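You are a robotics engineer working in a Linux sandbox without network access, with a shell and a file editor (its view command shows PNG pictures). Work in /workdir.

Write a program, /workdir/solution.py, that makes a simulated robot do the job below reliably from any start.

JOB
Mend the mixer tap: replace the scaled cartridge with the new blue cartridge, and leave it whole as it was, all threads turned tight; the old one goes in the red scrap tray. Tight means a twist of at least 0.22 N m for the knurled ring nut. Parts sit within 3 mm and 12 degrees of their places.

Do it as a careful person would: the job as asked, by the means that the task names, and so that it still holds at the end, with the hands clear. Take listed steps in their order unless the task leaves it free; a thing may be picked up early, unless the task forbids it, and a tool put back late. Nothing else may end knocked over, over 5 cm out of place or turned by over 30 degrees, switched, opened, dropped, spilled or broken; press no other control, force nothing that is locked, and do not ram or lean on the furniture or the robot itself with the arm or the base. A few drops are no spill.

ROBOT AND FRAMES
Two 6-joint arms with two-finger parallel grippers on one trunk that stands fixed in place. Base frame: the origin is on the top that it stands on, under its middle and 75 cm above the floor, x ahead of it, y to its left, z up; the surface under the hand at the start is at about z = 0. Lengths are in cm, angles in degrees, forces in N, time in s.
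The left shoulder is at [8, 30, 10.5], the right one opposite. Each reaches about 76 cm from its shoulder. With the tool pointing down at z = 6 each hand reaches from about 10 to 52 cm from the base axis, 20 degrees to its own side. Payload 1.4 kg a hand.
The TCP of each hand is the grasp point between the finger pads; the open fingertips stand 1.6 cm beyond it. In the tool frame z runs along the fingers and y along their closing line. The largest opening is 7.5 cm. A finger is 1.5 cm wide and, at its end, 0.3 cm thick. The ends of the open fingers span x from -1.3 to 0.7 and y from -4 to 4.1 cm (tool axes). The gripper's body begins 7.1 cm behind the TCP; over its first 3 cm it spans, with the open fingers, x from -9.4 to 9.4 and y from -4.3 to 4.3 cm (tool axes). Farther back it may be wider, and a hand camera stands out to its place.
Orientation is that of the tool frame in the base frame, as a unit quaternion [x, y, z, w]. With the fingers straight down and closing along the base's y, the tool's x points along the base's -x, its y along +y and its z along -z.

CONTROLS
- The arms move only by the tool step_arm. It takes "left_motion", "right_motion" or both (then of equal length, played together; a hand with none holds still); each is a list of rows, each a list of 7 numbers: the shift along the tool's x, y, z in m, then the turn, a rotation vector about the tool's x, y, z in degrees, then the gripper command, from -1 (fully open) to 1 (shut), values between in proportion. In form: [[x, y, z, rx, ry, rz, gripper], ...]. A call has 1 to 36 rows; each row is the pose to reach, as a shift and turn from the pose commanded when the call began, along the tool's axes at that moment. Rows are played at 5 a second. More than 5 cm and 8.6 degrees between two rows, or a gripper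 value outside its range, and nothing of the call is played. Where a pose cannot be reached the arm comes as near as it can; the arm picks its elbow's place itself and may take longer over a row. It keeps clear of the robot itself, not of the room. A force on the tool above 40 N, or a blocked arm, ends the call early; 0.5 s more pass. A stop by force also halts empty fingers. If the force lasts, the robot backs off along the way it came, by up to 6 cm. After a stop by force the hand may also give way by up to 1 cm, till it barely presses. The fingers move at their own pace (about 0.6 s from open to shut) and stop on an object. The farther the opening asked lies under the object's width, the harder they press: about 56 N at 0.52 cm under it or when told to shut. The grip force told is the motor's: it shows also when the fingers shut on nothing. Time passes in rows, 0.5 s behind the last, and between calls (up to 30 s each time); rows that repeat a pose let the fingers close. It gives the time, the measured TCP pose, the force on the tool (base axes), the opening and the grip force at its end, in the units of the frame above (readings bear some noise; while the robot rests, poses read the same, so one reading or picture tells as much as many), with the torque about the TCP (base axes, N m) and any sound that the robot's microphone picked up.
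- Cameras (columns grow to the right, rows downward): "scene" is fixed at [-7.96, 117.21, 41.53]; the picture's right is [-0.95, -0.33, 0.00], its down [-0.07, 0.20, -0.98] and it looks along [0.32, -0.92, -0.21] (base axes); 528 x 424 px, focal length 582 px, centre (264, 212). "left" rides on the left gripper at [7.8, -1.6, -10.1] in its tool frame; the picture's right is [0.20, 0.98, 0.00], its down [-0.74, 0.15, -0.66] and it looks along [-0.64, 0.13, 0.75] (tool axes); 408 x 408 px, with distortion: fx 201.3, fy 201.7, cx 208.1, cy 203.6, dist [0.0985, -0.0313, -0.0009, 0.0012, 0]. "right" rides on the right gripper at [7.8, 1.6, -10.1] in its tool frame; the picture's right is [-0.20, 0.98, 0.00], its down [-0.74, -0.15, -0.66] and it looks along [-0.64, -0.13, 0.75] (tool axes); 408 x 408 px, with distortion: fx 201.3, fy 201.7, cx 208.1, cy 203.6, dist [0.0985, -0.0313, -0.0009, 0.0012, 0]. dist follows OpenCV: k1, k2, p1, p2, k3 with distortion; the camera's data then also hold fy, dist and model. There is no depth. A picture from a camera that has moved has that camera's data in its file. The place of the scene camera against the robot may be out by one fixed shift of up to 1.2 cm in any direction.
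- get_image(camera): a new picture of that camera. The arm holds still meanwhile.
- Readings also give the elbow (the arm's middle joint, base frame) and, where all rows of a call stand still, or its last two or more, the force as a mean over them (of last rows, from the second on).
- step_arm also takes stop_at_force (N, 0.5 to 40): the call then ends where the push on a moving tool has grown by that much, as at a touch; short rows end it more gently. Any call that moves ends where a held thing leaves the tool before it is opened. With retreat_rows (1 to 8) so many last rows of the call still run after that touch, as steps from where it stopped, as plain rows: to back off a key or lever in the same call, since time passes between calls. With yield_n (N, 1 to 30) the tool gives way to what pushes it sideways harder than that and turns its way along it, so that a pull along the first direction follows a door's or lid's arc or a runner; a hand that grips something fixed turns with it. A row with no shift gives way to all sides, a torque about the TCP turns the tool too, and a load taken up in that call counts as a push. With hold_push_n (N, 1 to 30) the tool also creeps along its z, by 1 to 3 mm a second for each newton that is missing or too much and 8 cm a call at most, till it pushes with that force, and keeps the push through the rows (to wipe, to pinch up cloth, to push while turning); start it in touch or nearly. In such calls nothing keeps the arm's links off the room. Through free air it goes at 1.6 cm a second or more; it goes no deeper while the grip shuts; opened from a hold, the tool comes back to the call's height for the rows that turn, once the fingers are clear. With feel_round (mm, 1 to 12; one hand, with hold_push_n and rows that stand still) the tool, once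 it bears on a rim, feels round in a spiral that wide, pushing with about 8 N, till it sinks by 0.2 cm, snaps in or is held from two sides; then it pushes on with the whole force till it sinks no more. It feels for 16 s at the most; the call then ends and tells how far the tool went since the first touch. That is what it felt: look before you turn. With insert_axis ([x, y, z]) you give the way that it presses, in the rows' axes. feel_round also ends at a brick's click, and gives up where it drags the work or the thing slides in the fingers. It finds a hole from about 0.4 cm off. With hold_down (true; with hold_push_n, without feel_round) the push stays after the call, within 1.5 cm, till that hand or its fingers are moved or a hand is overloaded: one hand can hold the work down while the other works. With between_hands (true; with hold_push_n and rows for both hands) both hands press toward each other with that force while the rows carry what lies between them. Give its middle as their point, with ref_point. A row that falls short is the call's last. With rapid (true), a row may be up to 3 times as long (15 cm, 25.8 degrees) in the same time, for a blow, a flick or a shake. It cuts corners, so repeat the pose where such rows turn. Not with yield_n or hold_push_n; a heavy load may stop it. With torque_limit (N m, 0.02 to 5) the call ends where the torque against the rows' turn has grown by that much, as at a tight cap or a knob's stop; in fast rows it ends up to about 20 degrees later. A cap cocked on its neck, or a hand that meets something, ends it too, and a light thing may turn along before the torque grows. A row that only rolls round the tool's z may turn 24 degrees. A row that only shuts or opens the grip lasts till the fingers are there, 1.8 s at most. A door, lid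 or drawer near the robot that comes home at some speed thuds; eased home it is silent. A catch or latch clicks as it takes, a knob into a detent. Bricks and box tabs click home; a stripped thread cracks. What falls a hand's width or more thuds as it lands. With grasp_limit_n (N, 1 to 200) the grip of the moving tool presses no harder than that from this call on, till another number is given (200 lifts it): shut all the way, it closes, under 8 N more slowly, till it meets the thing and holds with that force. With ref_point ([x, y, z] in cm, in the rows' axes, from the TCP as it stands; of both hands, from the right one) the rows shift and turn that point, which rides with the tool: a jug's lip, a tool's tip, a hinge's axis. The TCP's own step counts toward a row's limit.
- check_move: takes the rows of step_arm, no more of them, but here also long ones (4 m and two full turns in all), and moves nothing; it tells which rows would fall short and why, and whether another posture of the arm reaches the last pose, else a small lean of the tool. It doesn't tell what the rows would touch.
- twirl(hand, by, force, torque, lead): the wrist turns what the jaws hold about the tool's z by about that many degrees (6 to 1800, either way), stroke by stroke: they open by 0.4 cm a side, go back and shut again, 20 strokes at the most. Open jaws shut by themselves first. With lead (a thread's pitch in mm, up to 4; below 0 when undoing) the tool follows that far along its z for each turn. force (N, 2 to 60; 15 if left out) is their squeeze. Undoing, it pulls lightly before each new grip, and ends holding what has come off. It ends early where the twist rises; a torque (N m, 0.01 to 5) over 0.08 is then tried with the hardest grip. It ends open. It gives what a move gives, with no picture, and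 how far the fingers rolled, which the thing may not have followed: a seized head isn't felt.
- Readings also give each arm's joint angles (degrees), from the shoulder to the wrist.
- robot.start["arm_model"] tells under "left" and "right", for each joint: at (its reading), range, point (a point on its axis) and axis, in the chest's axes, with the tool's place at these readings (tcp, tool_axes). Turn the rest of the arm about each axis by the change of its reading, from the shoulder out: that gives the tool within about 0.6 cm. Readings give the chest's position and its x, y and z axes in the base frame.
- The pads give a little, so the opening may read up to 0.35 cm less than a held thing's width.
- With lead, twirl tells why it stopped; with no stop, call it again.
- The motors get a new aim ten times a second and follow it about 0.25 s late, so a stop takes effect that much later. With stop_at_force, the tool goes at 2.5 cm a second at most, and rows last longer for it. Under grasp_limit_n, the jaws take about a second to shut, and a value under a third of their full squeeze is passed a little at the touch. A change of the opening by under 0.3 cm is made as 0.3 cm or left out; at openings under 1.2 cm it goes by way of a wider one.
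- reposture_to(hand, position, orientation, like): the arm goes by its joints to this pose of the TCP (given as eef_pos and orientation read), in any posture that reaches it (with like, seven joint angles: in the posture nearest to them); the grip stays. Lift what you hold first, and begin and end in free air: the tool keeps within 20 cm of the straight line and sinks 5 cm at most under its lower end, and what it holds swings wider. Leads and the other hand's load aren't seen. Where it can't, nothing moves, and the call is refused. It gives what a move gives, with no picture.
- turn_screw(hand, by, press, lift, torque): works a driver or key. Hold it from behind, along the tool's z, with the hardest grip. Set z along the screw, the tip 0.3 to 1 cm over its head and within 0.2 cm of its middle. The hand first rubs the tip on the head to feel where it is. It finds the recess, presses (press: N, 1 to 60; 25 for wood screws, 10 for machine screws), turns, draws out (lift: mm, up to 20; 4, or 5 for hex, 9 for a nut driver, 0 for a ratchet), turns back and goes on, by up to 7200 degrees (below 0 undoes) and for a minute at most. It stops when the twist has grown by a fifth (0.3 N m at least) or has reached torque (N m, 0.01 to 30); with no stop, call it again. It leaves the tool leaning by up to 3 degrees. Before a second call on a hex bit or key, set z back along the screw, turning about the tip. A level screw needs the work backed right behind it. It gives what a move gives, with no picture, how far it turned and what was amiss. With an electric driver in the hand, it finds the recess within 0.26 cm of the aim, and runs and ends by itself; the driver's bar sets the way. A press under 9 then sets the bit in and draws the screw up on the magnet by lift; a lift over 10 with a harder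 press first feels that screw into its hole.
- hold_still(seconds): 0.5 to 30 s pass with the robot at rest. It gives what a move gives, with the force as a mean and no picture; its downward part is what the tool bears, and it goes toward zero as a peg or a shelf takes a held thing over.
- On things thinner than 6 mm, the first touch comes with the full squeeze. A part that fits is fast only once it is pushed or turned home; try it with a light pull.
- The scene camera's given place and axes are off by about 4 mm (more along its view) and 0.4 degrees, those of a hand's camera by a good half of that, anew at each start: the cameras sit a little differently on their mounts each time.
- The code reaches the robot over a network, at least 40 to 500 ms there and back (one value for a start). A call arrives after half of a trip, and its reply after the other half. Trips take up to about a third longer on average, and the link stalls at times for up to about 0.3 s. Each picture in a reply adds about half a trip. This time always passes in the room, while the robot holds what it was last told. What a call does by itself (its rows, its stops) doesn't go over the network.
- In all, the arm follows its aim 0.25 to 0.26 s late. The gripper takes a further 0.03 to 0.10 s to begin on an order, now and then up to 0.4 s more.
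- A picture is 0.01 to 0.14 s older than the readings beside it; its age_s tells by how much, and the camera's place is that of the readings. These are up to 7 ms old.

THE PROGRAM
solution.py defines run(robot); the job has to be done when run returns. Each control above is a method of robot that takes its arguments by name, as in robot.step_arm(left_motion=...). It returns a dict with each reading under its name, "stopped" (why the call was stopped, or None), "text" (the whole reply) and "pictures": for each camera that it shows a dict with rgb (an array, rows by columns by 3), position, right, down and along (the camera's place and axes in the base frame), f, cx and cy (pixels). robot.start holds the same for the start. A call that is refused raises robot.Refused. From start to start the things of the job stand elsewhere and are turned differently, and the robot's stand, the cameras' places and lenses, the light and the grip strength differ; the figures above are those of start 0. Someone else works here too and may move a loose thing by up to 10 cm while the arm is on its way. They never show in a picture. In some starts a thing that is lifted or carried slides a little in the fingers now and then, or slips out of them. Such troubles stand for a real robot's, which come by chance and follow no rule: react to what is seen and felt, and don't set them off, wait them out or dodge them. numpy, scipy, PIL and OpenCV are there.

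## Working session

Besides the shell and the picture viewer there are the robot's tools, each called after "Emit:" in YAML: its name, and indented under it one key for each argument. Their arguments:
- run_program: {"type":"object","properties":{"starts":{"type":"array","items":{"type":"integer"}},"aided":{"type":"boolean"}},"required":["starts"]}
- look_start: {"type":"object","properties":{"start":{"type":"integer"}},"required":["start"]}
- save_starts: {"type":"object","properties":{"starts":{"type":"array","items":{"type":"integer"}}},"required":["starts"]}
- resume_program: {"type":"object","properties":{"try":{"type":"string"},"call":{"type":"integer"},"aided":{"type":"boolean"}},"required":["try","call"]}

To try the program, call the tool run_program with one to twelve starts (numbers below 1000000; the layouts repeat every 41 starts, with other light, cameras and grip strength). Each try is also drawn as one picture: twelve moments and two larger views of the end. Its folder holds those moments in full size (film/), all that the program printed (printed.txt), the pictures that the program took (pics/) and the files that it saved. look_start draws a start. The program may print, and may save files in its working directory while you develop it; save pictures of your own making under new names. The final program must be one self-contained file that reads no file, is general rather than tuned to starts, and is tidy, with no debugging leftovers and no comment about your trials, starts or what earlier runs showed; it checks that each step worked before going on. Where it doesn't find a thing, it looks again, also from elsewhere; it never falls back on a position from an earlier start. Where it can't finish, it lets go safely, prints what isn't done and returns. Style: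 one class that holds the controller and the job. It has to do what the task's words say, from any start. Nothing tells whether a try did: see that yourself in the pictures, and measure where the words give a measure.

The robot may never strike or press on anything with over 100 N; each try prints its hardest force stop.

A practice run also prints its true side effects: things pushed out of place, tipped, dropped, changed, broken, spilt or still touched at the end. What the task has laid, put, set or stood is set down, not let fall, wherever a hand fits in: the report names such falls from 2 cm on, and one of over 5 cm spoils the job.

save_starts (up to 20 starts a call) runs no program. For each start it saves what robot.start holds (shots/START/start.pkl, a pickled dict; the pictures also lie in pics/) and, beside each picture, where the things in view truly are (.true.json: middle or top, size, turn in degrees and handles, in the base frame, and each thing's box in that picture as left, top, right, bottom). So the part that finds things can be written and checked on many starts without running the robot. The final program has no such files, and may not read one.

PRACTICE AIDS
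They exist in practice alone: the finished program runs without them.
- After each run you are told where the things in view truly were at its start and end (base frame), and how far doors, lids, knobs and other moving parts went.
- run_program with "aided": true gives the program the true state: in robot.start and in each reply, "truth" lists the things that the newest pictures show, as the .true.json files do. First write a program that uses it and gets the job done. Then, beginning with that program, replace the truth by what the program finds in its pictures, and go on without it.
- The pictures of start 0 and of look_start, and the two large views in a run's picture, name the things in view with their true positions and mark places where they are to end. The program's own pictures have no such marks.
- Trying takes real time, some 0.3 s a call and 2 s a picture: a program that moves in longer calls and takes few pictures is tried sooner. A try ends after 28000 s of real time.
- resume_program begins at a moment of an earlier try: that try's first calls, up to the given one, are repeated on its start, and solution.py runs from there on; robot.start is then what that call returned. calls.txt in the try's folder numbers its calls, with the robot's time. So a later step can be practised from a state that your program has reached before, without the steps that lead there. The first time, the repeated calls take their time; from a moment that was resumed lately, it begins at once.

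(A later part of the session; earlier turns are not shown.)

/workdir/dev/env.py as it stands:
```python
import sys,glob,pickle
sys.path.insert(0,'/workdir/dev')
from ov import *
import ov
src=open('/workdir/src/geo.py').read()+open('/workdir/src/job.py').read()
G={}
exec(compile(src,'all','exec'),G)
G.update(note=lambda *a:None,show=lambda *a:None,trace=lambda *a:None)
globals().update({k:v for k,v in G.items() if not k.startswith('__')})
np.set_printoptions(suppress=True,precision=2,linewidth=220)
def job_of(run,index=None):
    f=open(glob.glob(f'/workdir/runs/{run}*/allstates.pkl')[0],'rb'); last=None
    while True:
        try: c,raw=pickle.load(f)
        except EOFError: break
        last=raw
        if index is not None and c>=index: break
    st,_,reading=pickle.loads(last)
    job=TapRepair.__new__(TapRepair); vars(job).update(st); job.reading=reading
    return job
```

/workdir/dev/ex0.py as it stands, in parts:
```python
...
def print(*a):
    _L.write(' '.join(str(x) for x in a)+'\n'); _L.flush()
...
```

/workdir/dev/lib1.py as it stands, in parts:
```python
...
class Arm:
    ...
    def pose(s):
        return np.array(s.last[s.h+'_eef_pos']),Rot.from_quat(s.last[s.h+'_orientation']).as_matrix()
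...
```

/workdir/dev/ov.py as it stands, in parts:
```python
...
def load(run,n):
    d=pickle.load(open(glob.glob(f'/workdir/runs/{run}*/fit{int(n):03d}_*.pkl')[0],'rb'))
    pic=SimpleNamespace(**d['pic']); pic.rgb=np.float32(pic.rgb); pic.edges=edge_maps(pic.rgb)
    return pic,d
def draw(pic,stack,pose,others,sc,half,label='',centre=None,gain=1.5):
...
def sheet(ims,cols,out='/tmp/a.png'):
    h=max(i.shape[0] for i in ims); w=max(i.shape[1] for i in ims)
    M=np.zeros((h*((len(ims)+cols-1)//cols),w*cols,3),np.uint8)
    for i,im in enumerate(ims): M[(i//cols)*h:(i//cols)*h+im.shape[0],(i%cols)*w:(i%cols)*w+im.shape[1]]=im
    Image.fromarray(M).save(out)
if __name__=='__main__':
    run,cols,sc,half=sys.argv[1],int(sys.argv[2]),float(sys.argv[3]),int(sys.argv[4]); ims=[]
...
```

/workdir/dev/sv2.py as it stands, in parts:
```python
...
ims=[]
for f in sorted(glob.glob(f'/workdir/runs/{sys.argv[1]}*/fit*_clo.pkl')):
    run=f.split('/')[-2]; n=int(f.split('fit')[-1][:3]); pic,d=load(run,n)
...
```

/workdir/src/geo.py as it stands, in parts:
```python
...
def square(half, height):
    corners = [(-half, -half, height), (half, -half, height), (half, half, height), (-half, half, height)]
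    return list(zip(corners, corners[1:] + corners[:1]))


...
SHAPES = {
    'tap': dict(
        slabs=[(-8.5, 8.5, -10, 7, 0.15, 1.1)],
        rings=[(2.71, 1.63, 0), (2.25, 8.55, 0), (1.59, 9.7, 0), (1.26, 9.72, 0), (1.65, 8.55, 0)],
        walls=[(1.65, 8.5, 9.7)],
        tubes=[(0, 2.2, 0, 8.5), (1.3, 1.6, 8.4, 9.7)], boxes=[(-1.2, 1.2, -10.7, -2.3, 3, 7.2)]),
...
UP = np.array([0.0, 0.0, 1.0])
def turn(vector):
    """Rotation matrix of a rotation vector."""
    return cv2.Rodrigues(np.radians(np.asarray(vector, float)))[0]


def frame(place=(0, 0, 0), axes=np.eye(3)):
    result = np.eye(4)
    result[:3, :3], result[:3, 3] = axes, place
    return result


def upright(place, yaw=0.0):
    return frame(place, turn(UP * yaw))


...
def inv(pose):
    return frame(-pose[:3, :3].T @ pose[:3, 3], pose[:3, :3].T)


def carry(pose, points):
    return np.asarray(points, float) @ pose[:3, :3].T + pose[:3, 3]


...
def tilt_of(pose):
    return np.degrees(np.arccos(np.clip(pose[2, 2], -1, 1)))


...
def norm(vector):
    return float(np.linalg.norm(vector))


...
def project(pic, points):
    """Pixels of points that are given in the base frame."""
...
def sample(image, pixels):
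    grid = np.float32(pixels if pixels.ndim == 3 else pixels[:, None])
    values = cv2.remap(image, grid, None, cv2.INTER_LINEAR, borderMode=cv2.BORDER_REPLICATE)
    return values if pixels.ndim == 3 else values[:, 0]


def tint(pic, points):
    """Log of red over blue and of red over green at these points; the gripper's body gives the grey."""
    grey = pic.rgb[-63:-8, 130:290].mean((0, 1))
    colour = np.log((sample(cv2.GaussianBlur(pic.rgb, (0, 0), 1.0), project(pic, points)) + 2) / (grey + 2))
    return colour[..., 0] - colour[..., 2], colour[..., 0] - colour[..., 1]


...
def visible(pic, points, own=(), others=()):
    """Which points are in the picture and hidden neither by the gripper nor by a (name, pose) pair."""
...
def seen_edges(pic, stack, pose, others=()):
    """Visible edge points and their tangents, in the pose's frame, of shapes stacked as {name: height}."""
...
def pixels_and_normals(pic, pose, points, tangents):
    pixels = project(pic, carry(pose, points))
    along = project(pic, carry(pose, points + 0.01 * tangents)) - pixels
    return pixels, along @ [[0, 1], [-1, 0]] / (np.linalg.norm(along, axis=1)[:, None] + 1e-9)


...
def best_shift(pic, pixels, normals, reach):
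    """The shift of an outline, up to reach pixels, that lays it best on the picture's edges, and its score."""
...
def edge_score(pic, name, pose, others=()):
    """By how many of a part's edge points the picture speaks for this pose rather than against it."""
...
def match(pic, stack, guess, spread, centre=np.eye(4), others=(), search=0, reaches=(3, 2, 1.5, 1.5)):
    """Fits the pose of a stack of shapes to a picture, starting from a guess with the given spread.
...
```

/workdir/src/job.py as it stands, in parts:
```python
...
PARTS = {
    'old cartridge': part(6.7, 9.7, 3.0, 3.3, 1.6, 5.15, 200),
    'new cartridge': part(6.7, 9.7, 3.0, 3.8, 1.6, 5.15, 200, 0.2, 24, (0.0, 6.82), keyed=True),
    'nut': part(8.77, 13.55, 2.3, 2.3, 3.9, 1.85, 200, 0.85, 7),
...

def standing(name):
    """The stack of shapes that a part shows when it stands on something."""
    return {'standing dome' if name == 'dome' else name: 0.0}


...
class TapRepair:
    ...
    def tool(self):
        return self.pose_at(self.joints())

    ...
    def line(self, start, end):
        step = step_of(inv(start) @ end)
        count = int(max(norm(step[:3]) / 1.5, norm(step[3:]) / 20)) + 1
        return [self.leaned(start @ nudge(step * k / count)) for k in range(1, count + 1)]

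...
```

View /tmp/a.png

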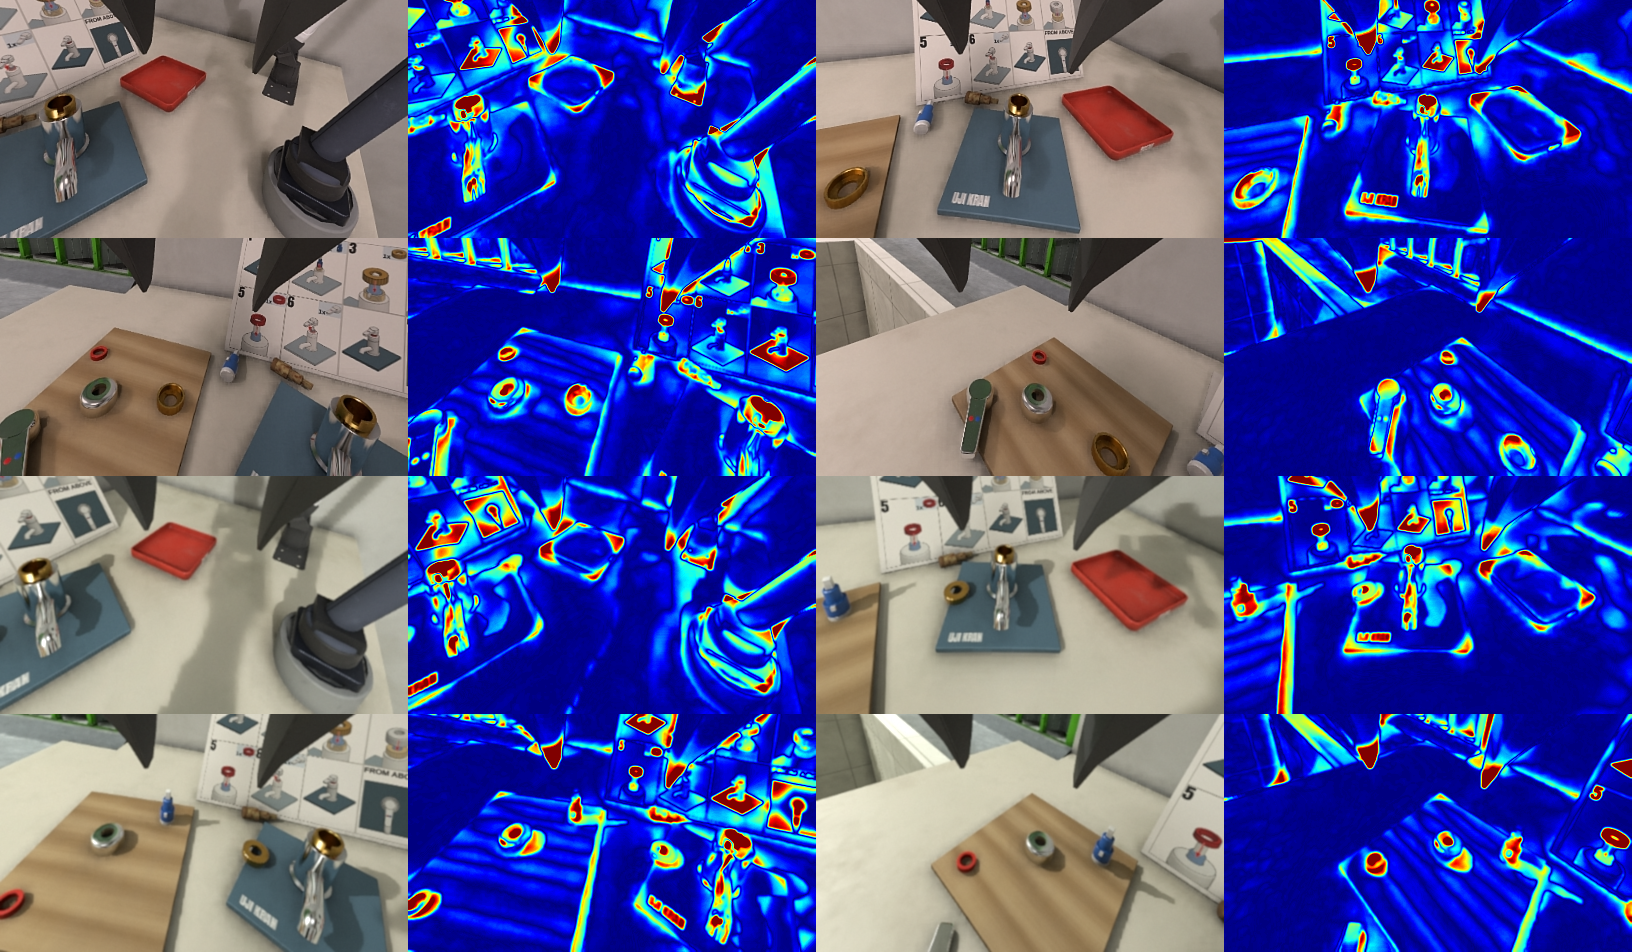

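```bash
cd /workdir && cat > dev/rec.py <<'EOF'
import sys; sys.path.insert(0,'/workdir/dev')
from env import *
import time
SHAPES['inverted nut'] = dict(SHAPES['nut'], rings=[(2.0, 0.03, 0), (1.68, 0.03, 0), (2.0, 1.29, 0), (0.95, 1.1, 0), (0.95, 1.38, 0)])
SHAPES['inverted dome'] = dict(SHAPES['dome'], rings=[(2.3, 0.0, 0), (2.1, 0.0, 0), (0.96, 2.2, 0)], walls=[], tubes=[(2.13, 2.28, 0, 1.6), (0.98, 2.1, 2.1, 2.15)])
SHAPES['inverted lever'] = dict(SHAPES['lever'], rings=[(1.9, 0.0, 0)], lines=square(0.45, -0.02) + [(a[:2] + (1.65,), b[:2] + (1.65,)) for a, b in SHAPES['lever']['lines']])
SIZE={'old cartridge':(1.25,6.8,4.4),'new cartridge':(1.25,6.8,4.4),'nut':(2.0,1.38,0.7),'dome':(2.3,2.25,1.1),'collar':(1.33,0.9,0.45),'lever':(1.9,2.38,1.2)}
def rests_of(name):
    radius,height,c=SIZE[name]
    rests=[np.eye(4)]
    for side in (1,-1) if name=='lever' else (1,):
        rests.append(frame([-side*c,0,radius],turn([0,90*side,0])@turn([0,0,7*side*(name=='lever')])))
    if name in ('nut','dome','lever'): rests.append(frame(UP*height,turn([0,180,0])))
    return rests
def shape_at(name,pose):
    rest=('standing','lying','inverted')[int(round(tilt_of(pose)/90))]
    return f'{rest} {name}' if f'{rest} {name}' in SHAPES else name
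def odd_spots(pic,table,others):
    tone=np.uint8(np.sqrt(cv2.GaussianBlur(pic.rgb,(0,0),1)+8)*15)
    odd=cv2.GaussianBlur(np.linalg.norm(np.float32(tone)-cv2.medianBlur(tone,45),axis=2),(0,0),3)
    grid=np.stack(np.meshgrid(np.arange(2,48.),np.arange(-42,75.),[table+1.8],indexing='ij'),-1).reshape(-1,3)
    grid=grid[np.linalg.norm(grid-pic.pose[:3,3],axis=1)<48]
    grid=grid[visible(pic,grid,others=others)]
    values=sample(odd,project(pic,grid)); spots=[]
    for k in np.argsort(-values):
        if values[k]>20 and all(norm(grid[k]-s)>3.2 for s in spots): spots.append(grid[k])
    return spots
def fits_near(name,pic,ground,reach,others=()):
    middle=[0,-2.8*(name=='lever'),SIZE[name][1]/2]
    px=int(reach*pic.focal[0]/norm(pic.pose[:3,3]-ground)*1.2); out=[]
    for rest in rests_of(name):
        found=[]
        shape=shape_at(name,rest)
        if shape=='new cartridge': shape='old cartridge'
        for yaw in range(0,360,8) if name=='lever' or 45<tilt_of(rest)<135 else (0,):
            guess=upright(ground,yaw)@frame(-carry(rest,middle)*[1,1,0])@rest
            points,tangents=seen_edges(pic,{shape:0.0},guess,others)
            if len(points)>30: found.append((best_shift(pic,*pixels_and_normals(pic,guess,points,tangents),px)[1],guess))
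        best=None
        for s,guess in sorted(found,key=lambda e:-e[0])[:2]:
            centre=inv(rest)@frame(carry(rest,middle))
            fit=match(pic,{shape:0.0},guess,(3,3,0.1,0.5,0.5,5),centre,others,px)
            fit=match(pic,{shape:0.0},fit.pose,(1,1,0.3,2,2,5),centre,others,2)
            fit.score=edge_score(pic,shape,fit.pose,others); fit.coarse=s; fit.shape=shape
            if best is None or fit.score>best.score: best=fit
        if best: out.append(best)
    return sorted(out,key=lambda f:-f.score)
KEYS={'old cartridge':'scaled','new cartridge':'blue','nut':'nut','dome':'dome','collar':'collar','lever':'lever'}
def tint_of(name,pic,pose):
    radius,height={'new cartridge':(0.9,2.6),'old cartridge':(0.9,2.6),'collar':(1.12,0.7),'nut':(1.5,1.2)}.get(name,(1.3,2.1))
    theta=np.radians(np.arange(0,360,15))
    return np.median(tint(pic,carry(pose,np.c_[radius*np.cos(theta),radius*np.sin(theta),height+0*theta])),1)
if __name__=='__main__':
  ims=[]
  for f in sorted(glob.glob(f'/workdir/runs/{sys.argv[1]}*/fit*_clo.pkl')):
    run=f.split('/')[-2]; n=int(f.split('fit')[-1][:3]); pic,d=load(run,n)
    T=[(k,t) for t in d['truth'] for k,v in KEYS.items() if v in t['name']]
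    name,t=min(T,key=lambda t:norm(np.array(t[1]['centre'][:2])-pic.tool[:2,3]))
    if len(sys.argv)>2 and not any(a in name for a in sys.argv[2:]): continue
    ground=np.array([*t['centre'][:2],t['foot_top_z'][0]+d['table']]); t0=time.time()
    fits=fits_near(name,pic,ground+[0.7,-0.7,0],2.5)
    print(run[-2:],n,name,'t',t['tilt'],'|',' '.join(f'[t{tilt_of(f.pose):.0f} c{f.coarse:.2f} s{f.support:.2f} e{f.score:.0f}/{f.count}]' for f in fits),tint_of(name,pic,fits[0].pose),f'{time.time()-t0:.1f}s')
    f=fits[0]
    ims.append(draw(pic,{f.shape:0.0},f.pose,[],2.5,55,f"{run[-2:]}/{n} t{t['tilt']} {tilt_of(f.pose):.0f}",project(pic,ground[None]+UP)[0],gain=1.2))
  sheet(ims,6)
EOF
python3 dev/rec.py 019
```

```text
41 61 new cartridge t 0 | [t1 c0.24 s0.81 e54/159] [t90 c0.18 s0.43 e4/159] [-0.99 -0.49] 0.2s
41 62 collar t 0 | [t0 c0.31 s0.88 e48/119] [t94 c0.19 s0.73 e27/101] [1.33 1.12] 0.1s
41 63 dome t 180 | [t2 c0.19 s0.68 e28/123] [t178 c0.22 s0.62 e27/143] [t89 c0.22 s0.44 e8/108] [0.06 0.  ] 0.2s
41 64 old cartridge t 87 | [t89 c0.18 s0.77 e19/121] [t1 c0.14 s0.34 e-4/160] [0.59 0.2 ] 0.2s
41 65 nut t 180 | [t179 c0.29 s0.60 e36/193] [t90 c0.27 s0.73 e19/71] [t1 c0.26 s0.53 e14/122] [1.4  0.34] 0.2sTraceback (most recent call last):
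  File "/workdir/dev/rec.py", line 64, in <module>
    ims.append(draw(pic,{f.shape:0.0},f.pose,[],2.5,55,f"{run[-2:]}/{n} t{t['tilt']} {tilt_of(f.pose):.0f}",project(pic,ground[None]+UP)[0],gain=1.2))
               ~~~~^^^^^^^^^^^^^^^^^^^^^^^^^^^^^^^^^^^^^^^^^^^^^^^^^^^^^^^^^^^^^^^^^^^^^^^^^^^^^^^^^^^^^^^^^^^^^^^^^^^^^^^^^^^^^^^^^^^^^^^^^^^^^^^^^^
  File "/workdir/dev/ov.py", line 12, in draw
    pts,tan=seen_edges(pic,stack,pose,others) if stack else (np.zeros((0,3)),0)
            ~~~~~~~~~~^^^^^^^^^^^^^^^^^^^^^^^
  File "/workdir/src/geo.py", line 257, in seen_edges
    points, tangents = outline(SHAPES[name], carry(inv(at), pic.pose[:3, 3]))
                               ~~~~~~^^^^^^
KeyError: 'inverted nut'
```

View /tmp/a.png

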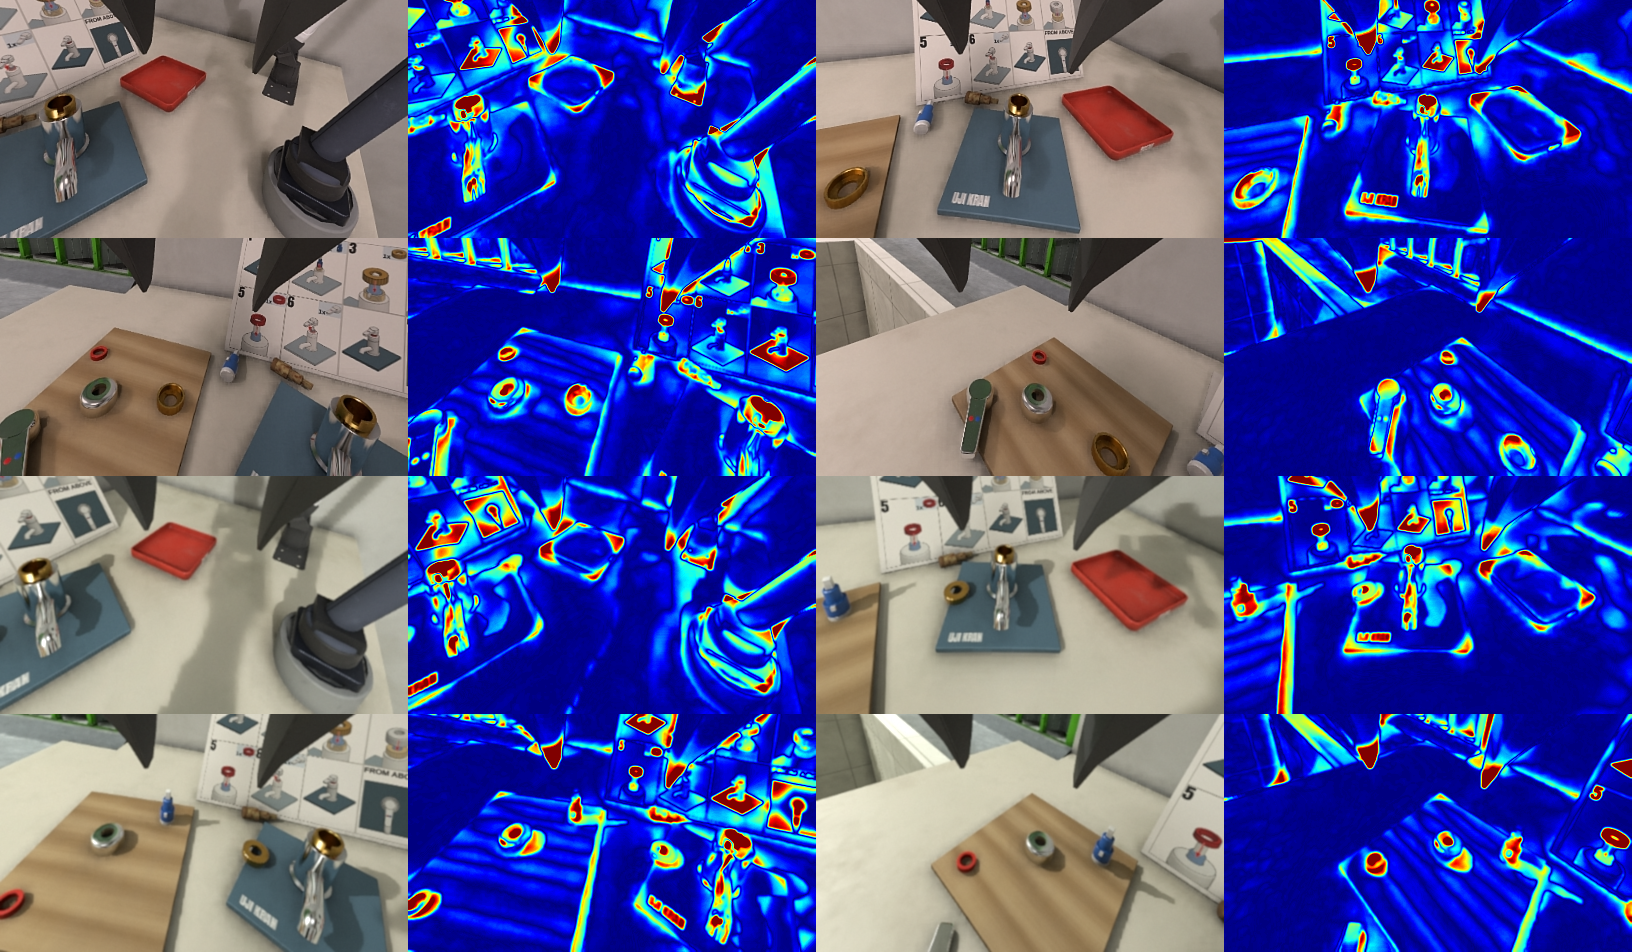

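```bash
cd /workdir && echo "import geo; geo.SHAPES=SHAPES" >> dev/env.py && python3 dev/rec.py 019
```

```text
41 61 new cartridge t 0 | [t1 c0.24 s0.81 e54/159] [t90 c0.18 s0.43 e4/159] [-0.99 -0.49] 0.2s
41 62 collar t 0 | [t0 c0.31 s0.88 e48/119] [t94 c0.19 s0.73 e27/101] [1.33 1.12] 0.1s
41 63 dome t 180 | [t2 c0.19 s0.68 e28/123] [t178 c0.22 s0.62 e27/143] [t89 c0.22 s0.44 e8/108] [0.06 0.  ] 0.2s
41 64 old cartridge t 87 | [t89 c0.18 s0.77 e19/121] [t1 c0.14 s0.34 e-4/160] [0.59 0.2 ] 0.2s
41 65 nut t 180 | [t179 c0.29 s0.60 e36/193] [t90 c0.27 s0.73 e19/71] [t1 c0.26 s0.53 e14/122] [1.4  0.34] 0.2s
43 61 new cartridge t 90 | [t89 c0.28 s0.73 e40/136] [t1 c0.16 s0.41 e2/164] [-0.97 -0.48] 0.2s
43 62 collar t 0 | [t1 c0.40 s0.97 e59/117] [t90 c0.26 s0.59 e25/98] [1.34 1.17] 0.1s
43 63 dome t 0 | [t2 c0.40 s0.78 e49/120] [t178 c0.28 s0.57 e34/143] [t92 c0.25 s0.48 e19/114] [ 0.02 -0.09] 0.2s
43 64 lever t 0 | [t1 c0.30 s0.87 e54/121] [t91 c0.27 s0.62 e29/130] [t180 c0.30 s0.62 e29/129] [t93 c0.26 s0.56 e24/131] [ 0.04 -0.18] 0.5s
43 65 old cartridge t 90 | [t89 c0.32 s0.87 e57/156] [t1 c0.16 s0.47 e12/159] [0.61 0.21] 0.2s
43 66 nut t 180 | [t179 c0.32 s0.88 e71/191] [t0 c0.27 s0.75 e32/124] [t90 c0.25 s0.78 e16/77] [1.28 0.34] 0.2s
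45 65 new cartridge t 90 | [t91 c0.22 s0.82 e52/141] [t2 c0.17 s0.39 e5/161] [-1.03 -0.51] 0.2s
45 66 collar t 0 | [t0 c0.34 s0.90 e53/118] [t91 c0.43 s0.88 e46/102] [1.34 1.14] 0.1s
45 67 dome t 0 | [t1 c0.43 s0.88 e51/122] [t178 c0.27 s0.50 e23/143] [t91 c0.24 s0.49 e17/108] [ 0.05 -0.02] 0.2s
45 68 lever t 0 | [t1 c0.31 s0.72 e39/120] [t90 c0.25 s0.67 e27/130] [t179 c0.25 s0.65 e27/129] [t89 c0.26 s0.49 e16/129] [0.47 0.17] 0.5s
45 69 nut t 180 | [t178 c0.29 s0.79 e52/193] [t1 c0.27 s0.66 e26/122] [t90 c0.27 s0.62 e15/71] [1.61 0.33] 0.2s
45 70 lever t 0 | [t1 c0.32 s0.79 e42/119] [t91 c0.27 s0.69 e29/131] [t90 c0.24 s0.56 e21/131] [t180 c0.24 s0.53 e20/129] [0.51 0.2 ] 0.5s
47 61 new cartridge t 0 | [t0 c0.37 s0.83 e60/161] [t90 c0.17 s0.42 e1/142] [-0.9 -0.4] 0.2s
47 62 nut t 0 | [t1 c0.43 s0.74 e40/123] [t179 c0.29 s0.47 e25/192] [t91 c0.29 s0.40 e4/77] [1.06 0.26] 0.2s
47 63 dome t 0 | [t2 c0.46 s0.87 e48/122] [t179 c0.29 s0.43 e17/143] [t90 c0.24 s0.49 e12/112] [ 0.03 -0.03] 0.2s
47 64 lever t 180 | [t179 c0.34 s0.77 e46/128] [t1 c0.21 s0.47 e12/129] [t91 c0.24 s0.42 e10/130] [t92 c0.25 s0.44 e7/131] [ 0.03 -0.01] 0.5s
47 65 collar t 0 | [t1 c0.38 s0.81 e44/118] [t90 c0.23 s0.56 e16/88] [1.27 1.09] 0.1sall:193: RuntimeWarning: invalid value encountered in arccos
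```

View /tmp/a.png

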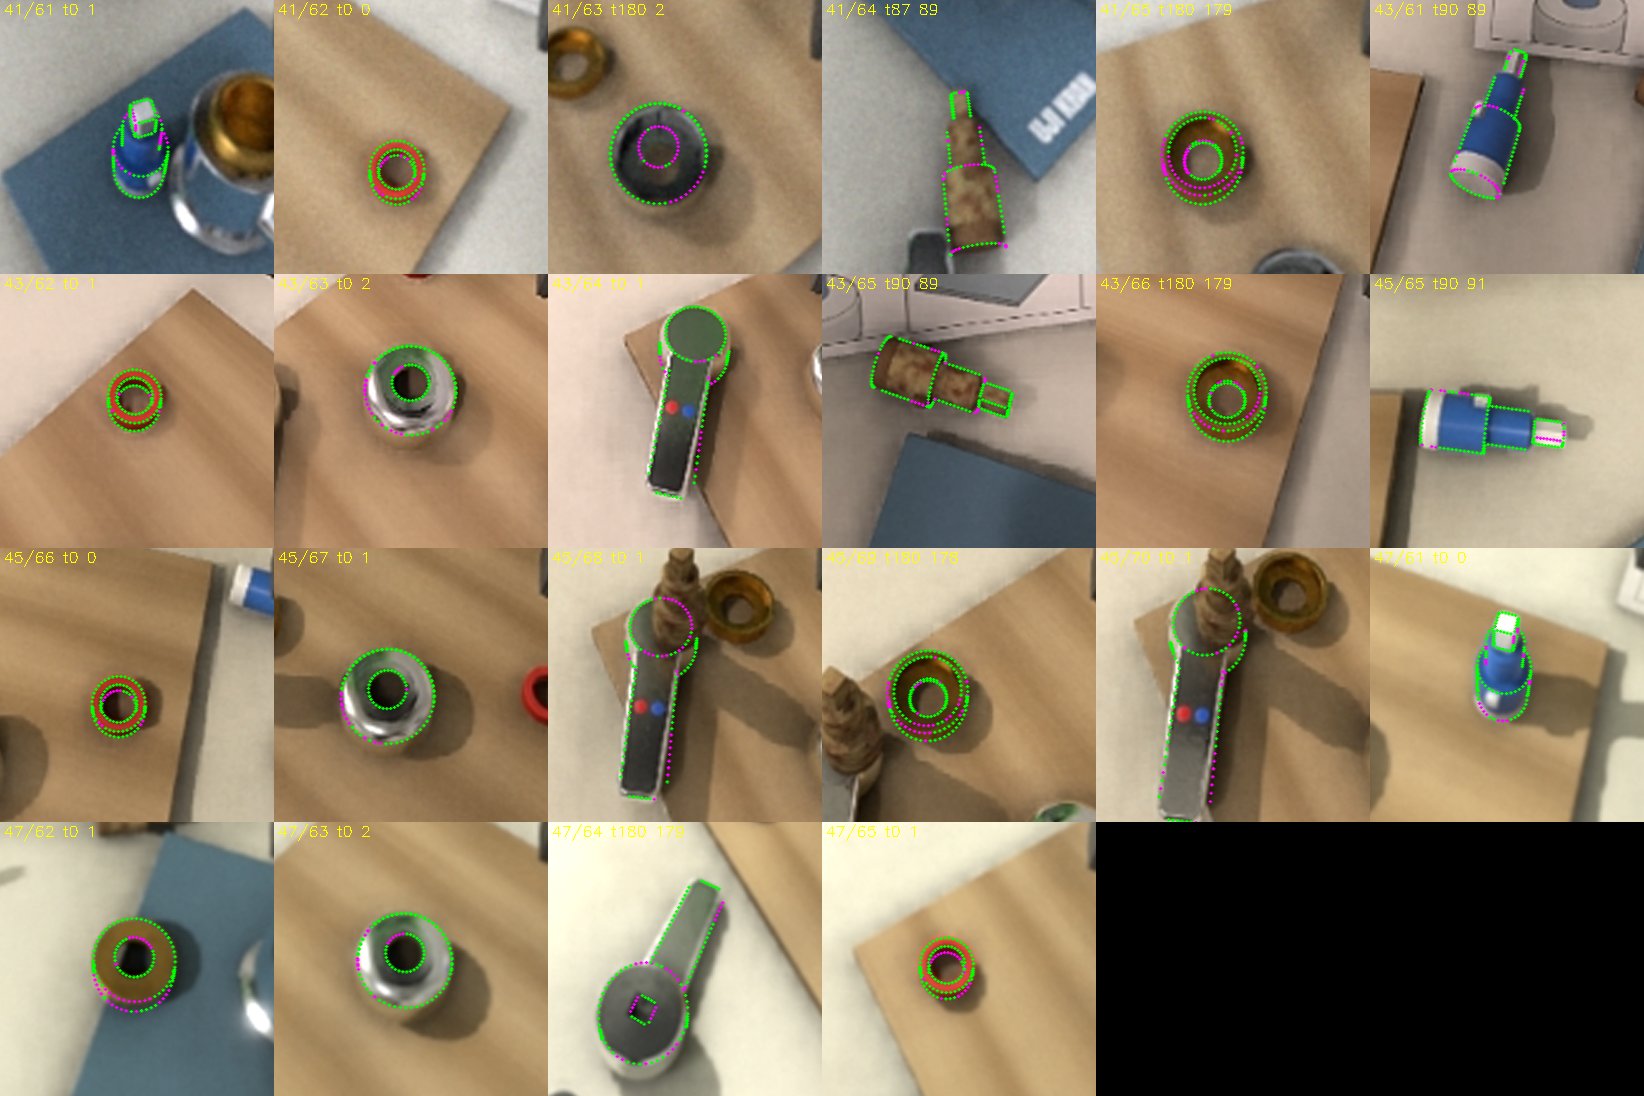

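```bash
cd /workdir && cat > /tmp/m.py <<'EOF'
import sys; sys.path.insert(0,'/workdir/dev')
from env import *
ims=[]
for run in ('019_start41','019_start43','019_start45','019_start47'):
  grid=np.stack(np.meshgrid(np.arange(70,-15,-0.25),np.arange(105,-55,-0.25),[0.],indexing='ij'),-1)[:,:,0]
  out=np.zeros(grid.shape,np.float32); best=np.full(grid.shape[:2],1e9)
  for f in sorted(glob.glob(f'/workdir/runs/{run}/fit*_sur.pkl')):
    n=int(f.split('fit')[-1][:3]); pic,d=load(run,n)
    g=grid+UP*d['table']; px=project(pic,g); dist=np.linalg.norm(g-pic.pose[:3,3],axis=-1)
    ok=(px[...,0]>3)&(px[...,0]<404)&(px[...,1]>3)&(px[...,1]<165)&(carry(inv(pic.pose),g)[...,2]>5)&(dist<best)
    out[ok]=sample(pic.rgb,px)[ok]; best[ok]=dist[ok]
  im=np.uint8(out)
  for x in range(-10,71,10): cv2.line(im,(0,int((70-x)*4)),(639,int((70-x)*4)),(0,0,255),1); cv2.putText(im,str(x),(0,int((70-x)*4)),0,0.4,(255,0,255))
  for y in range(-50,101,10): cv2.line(im,(int((105-y)*4),0),(int((105-y)*4),339),(0,0,255),1); cv2.putText(im,str(y),(int((105-y)*4),335),0,0.4,(255,0,255))
  ims.append(im)
sheet(ims,2)
EOF
python3 /tmp/m.py
```

```text
(no output)
```

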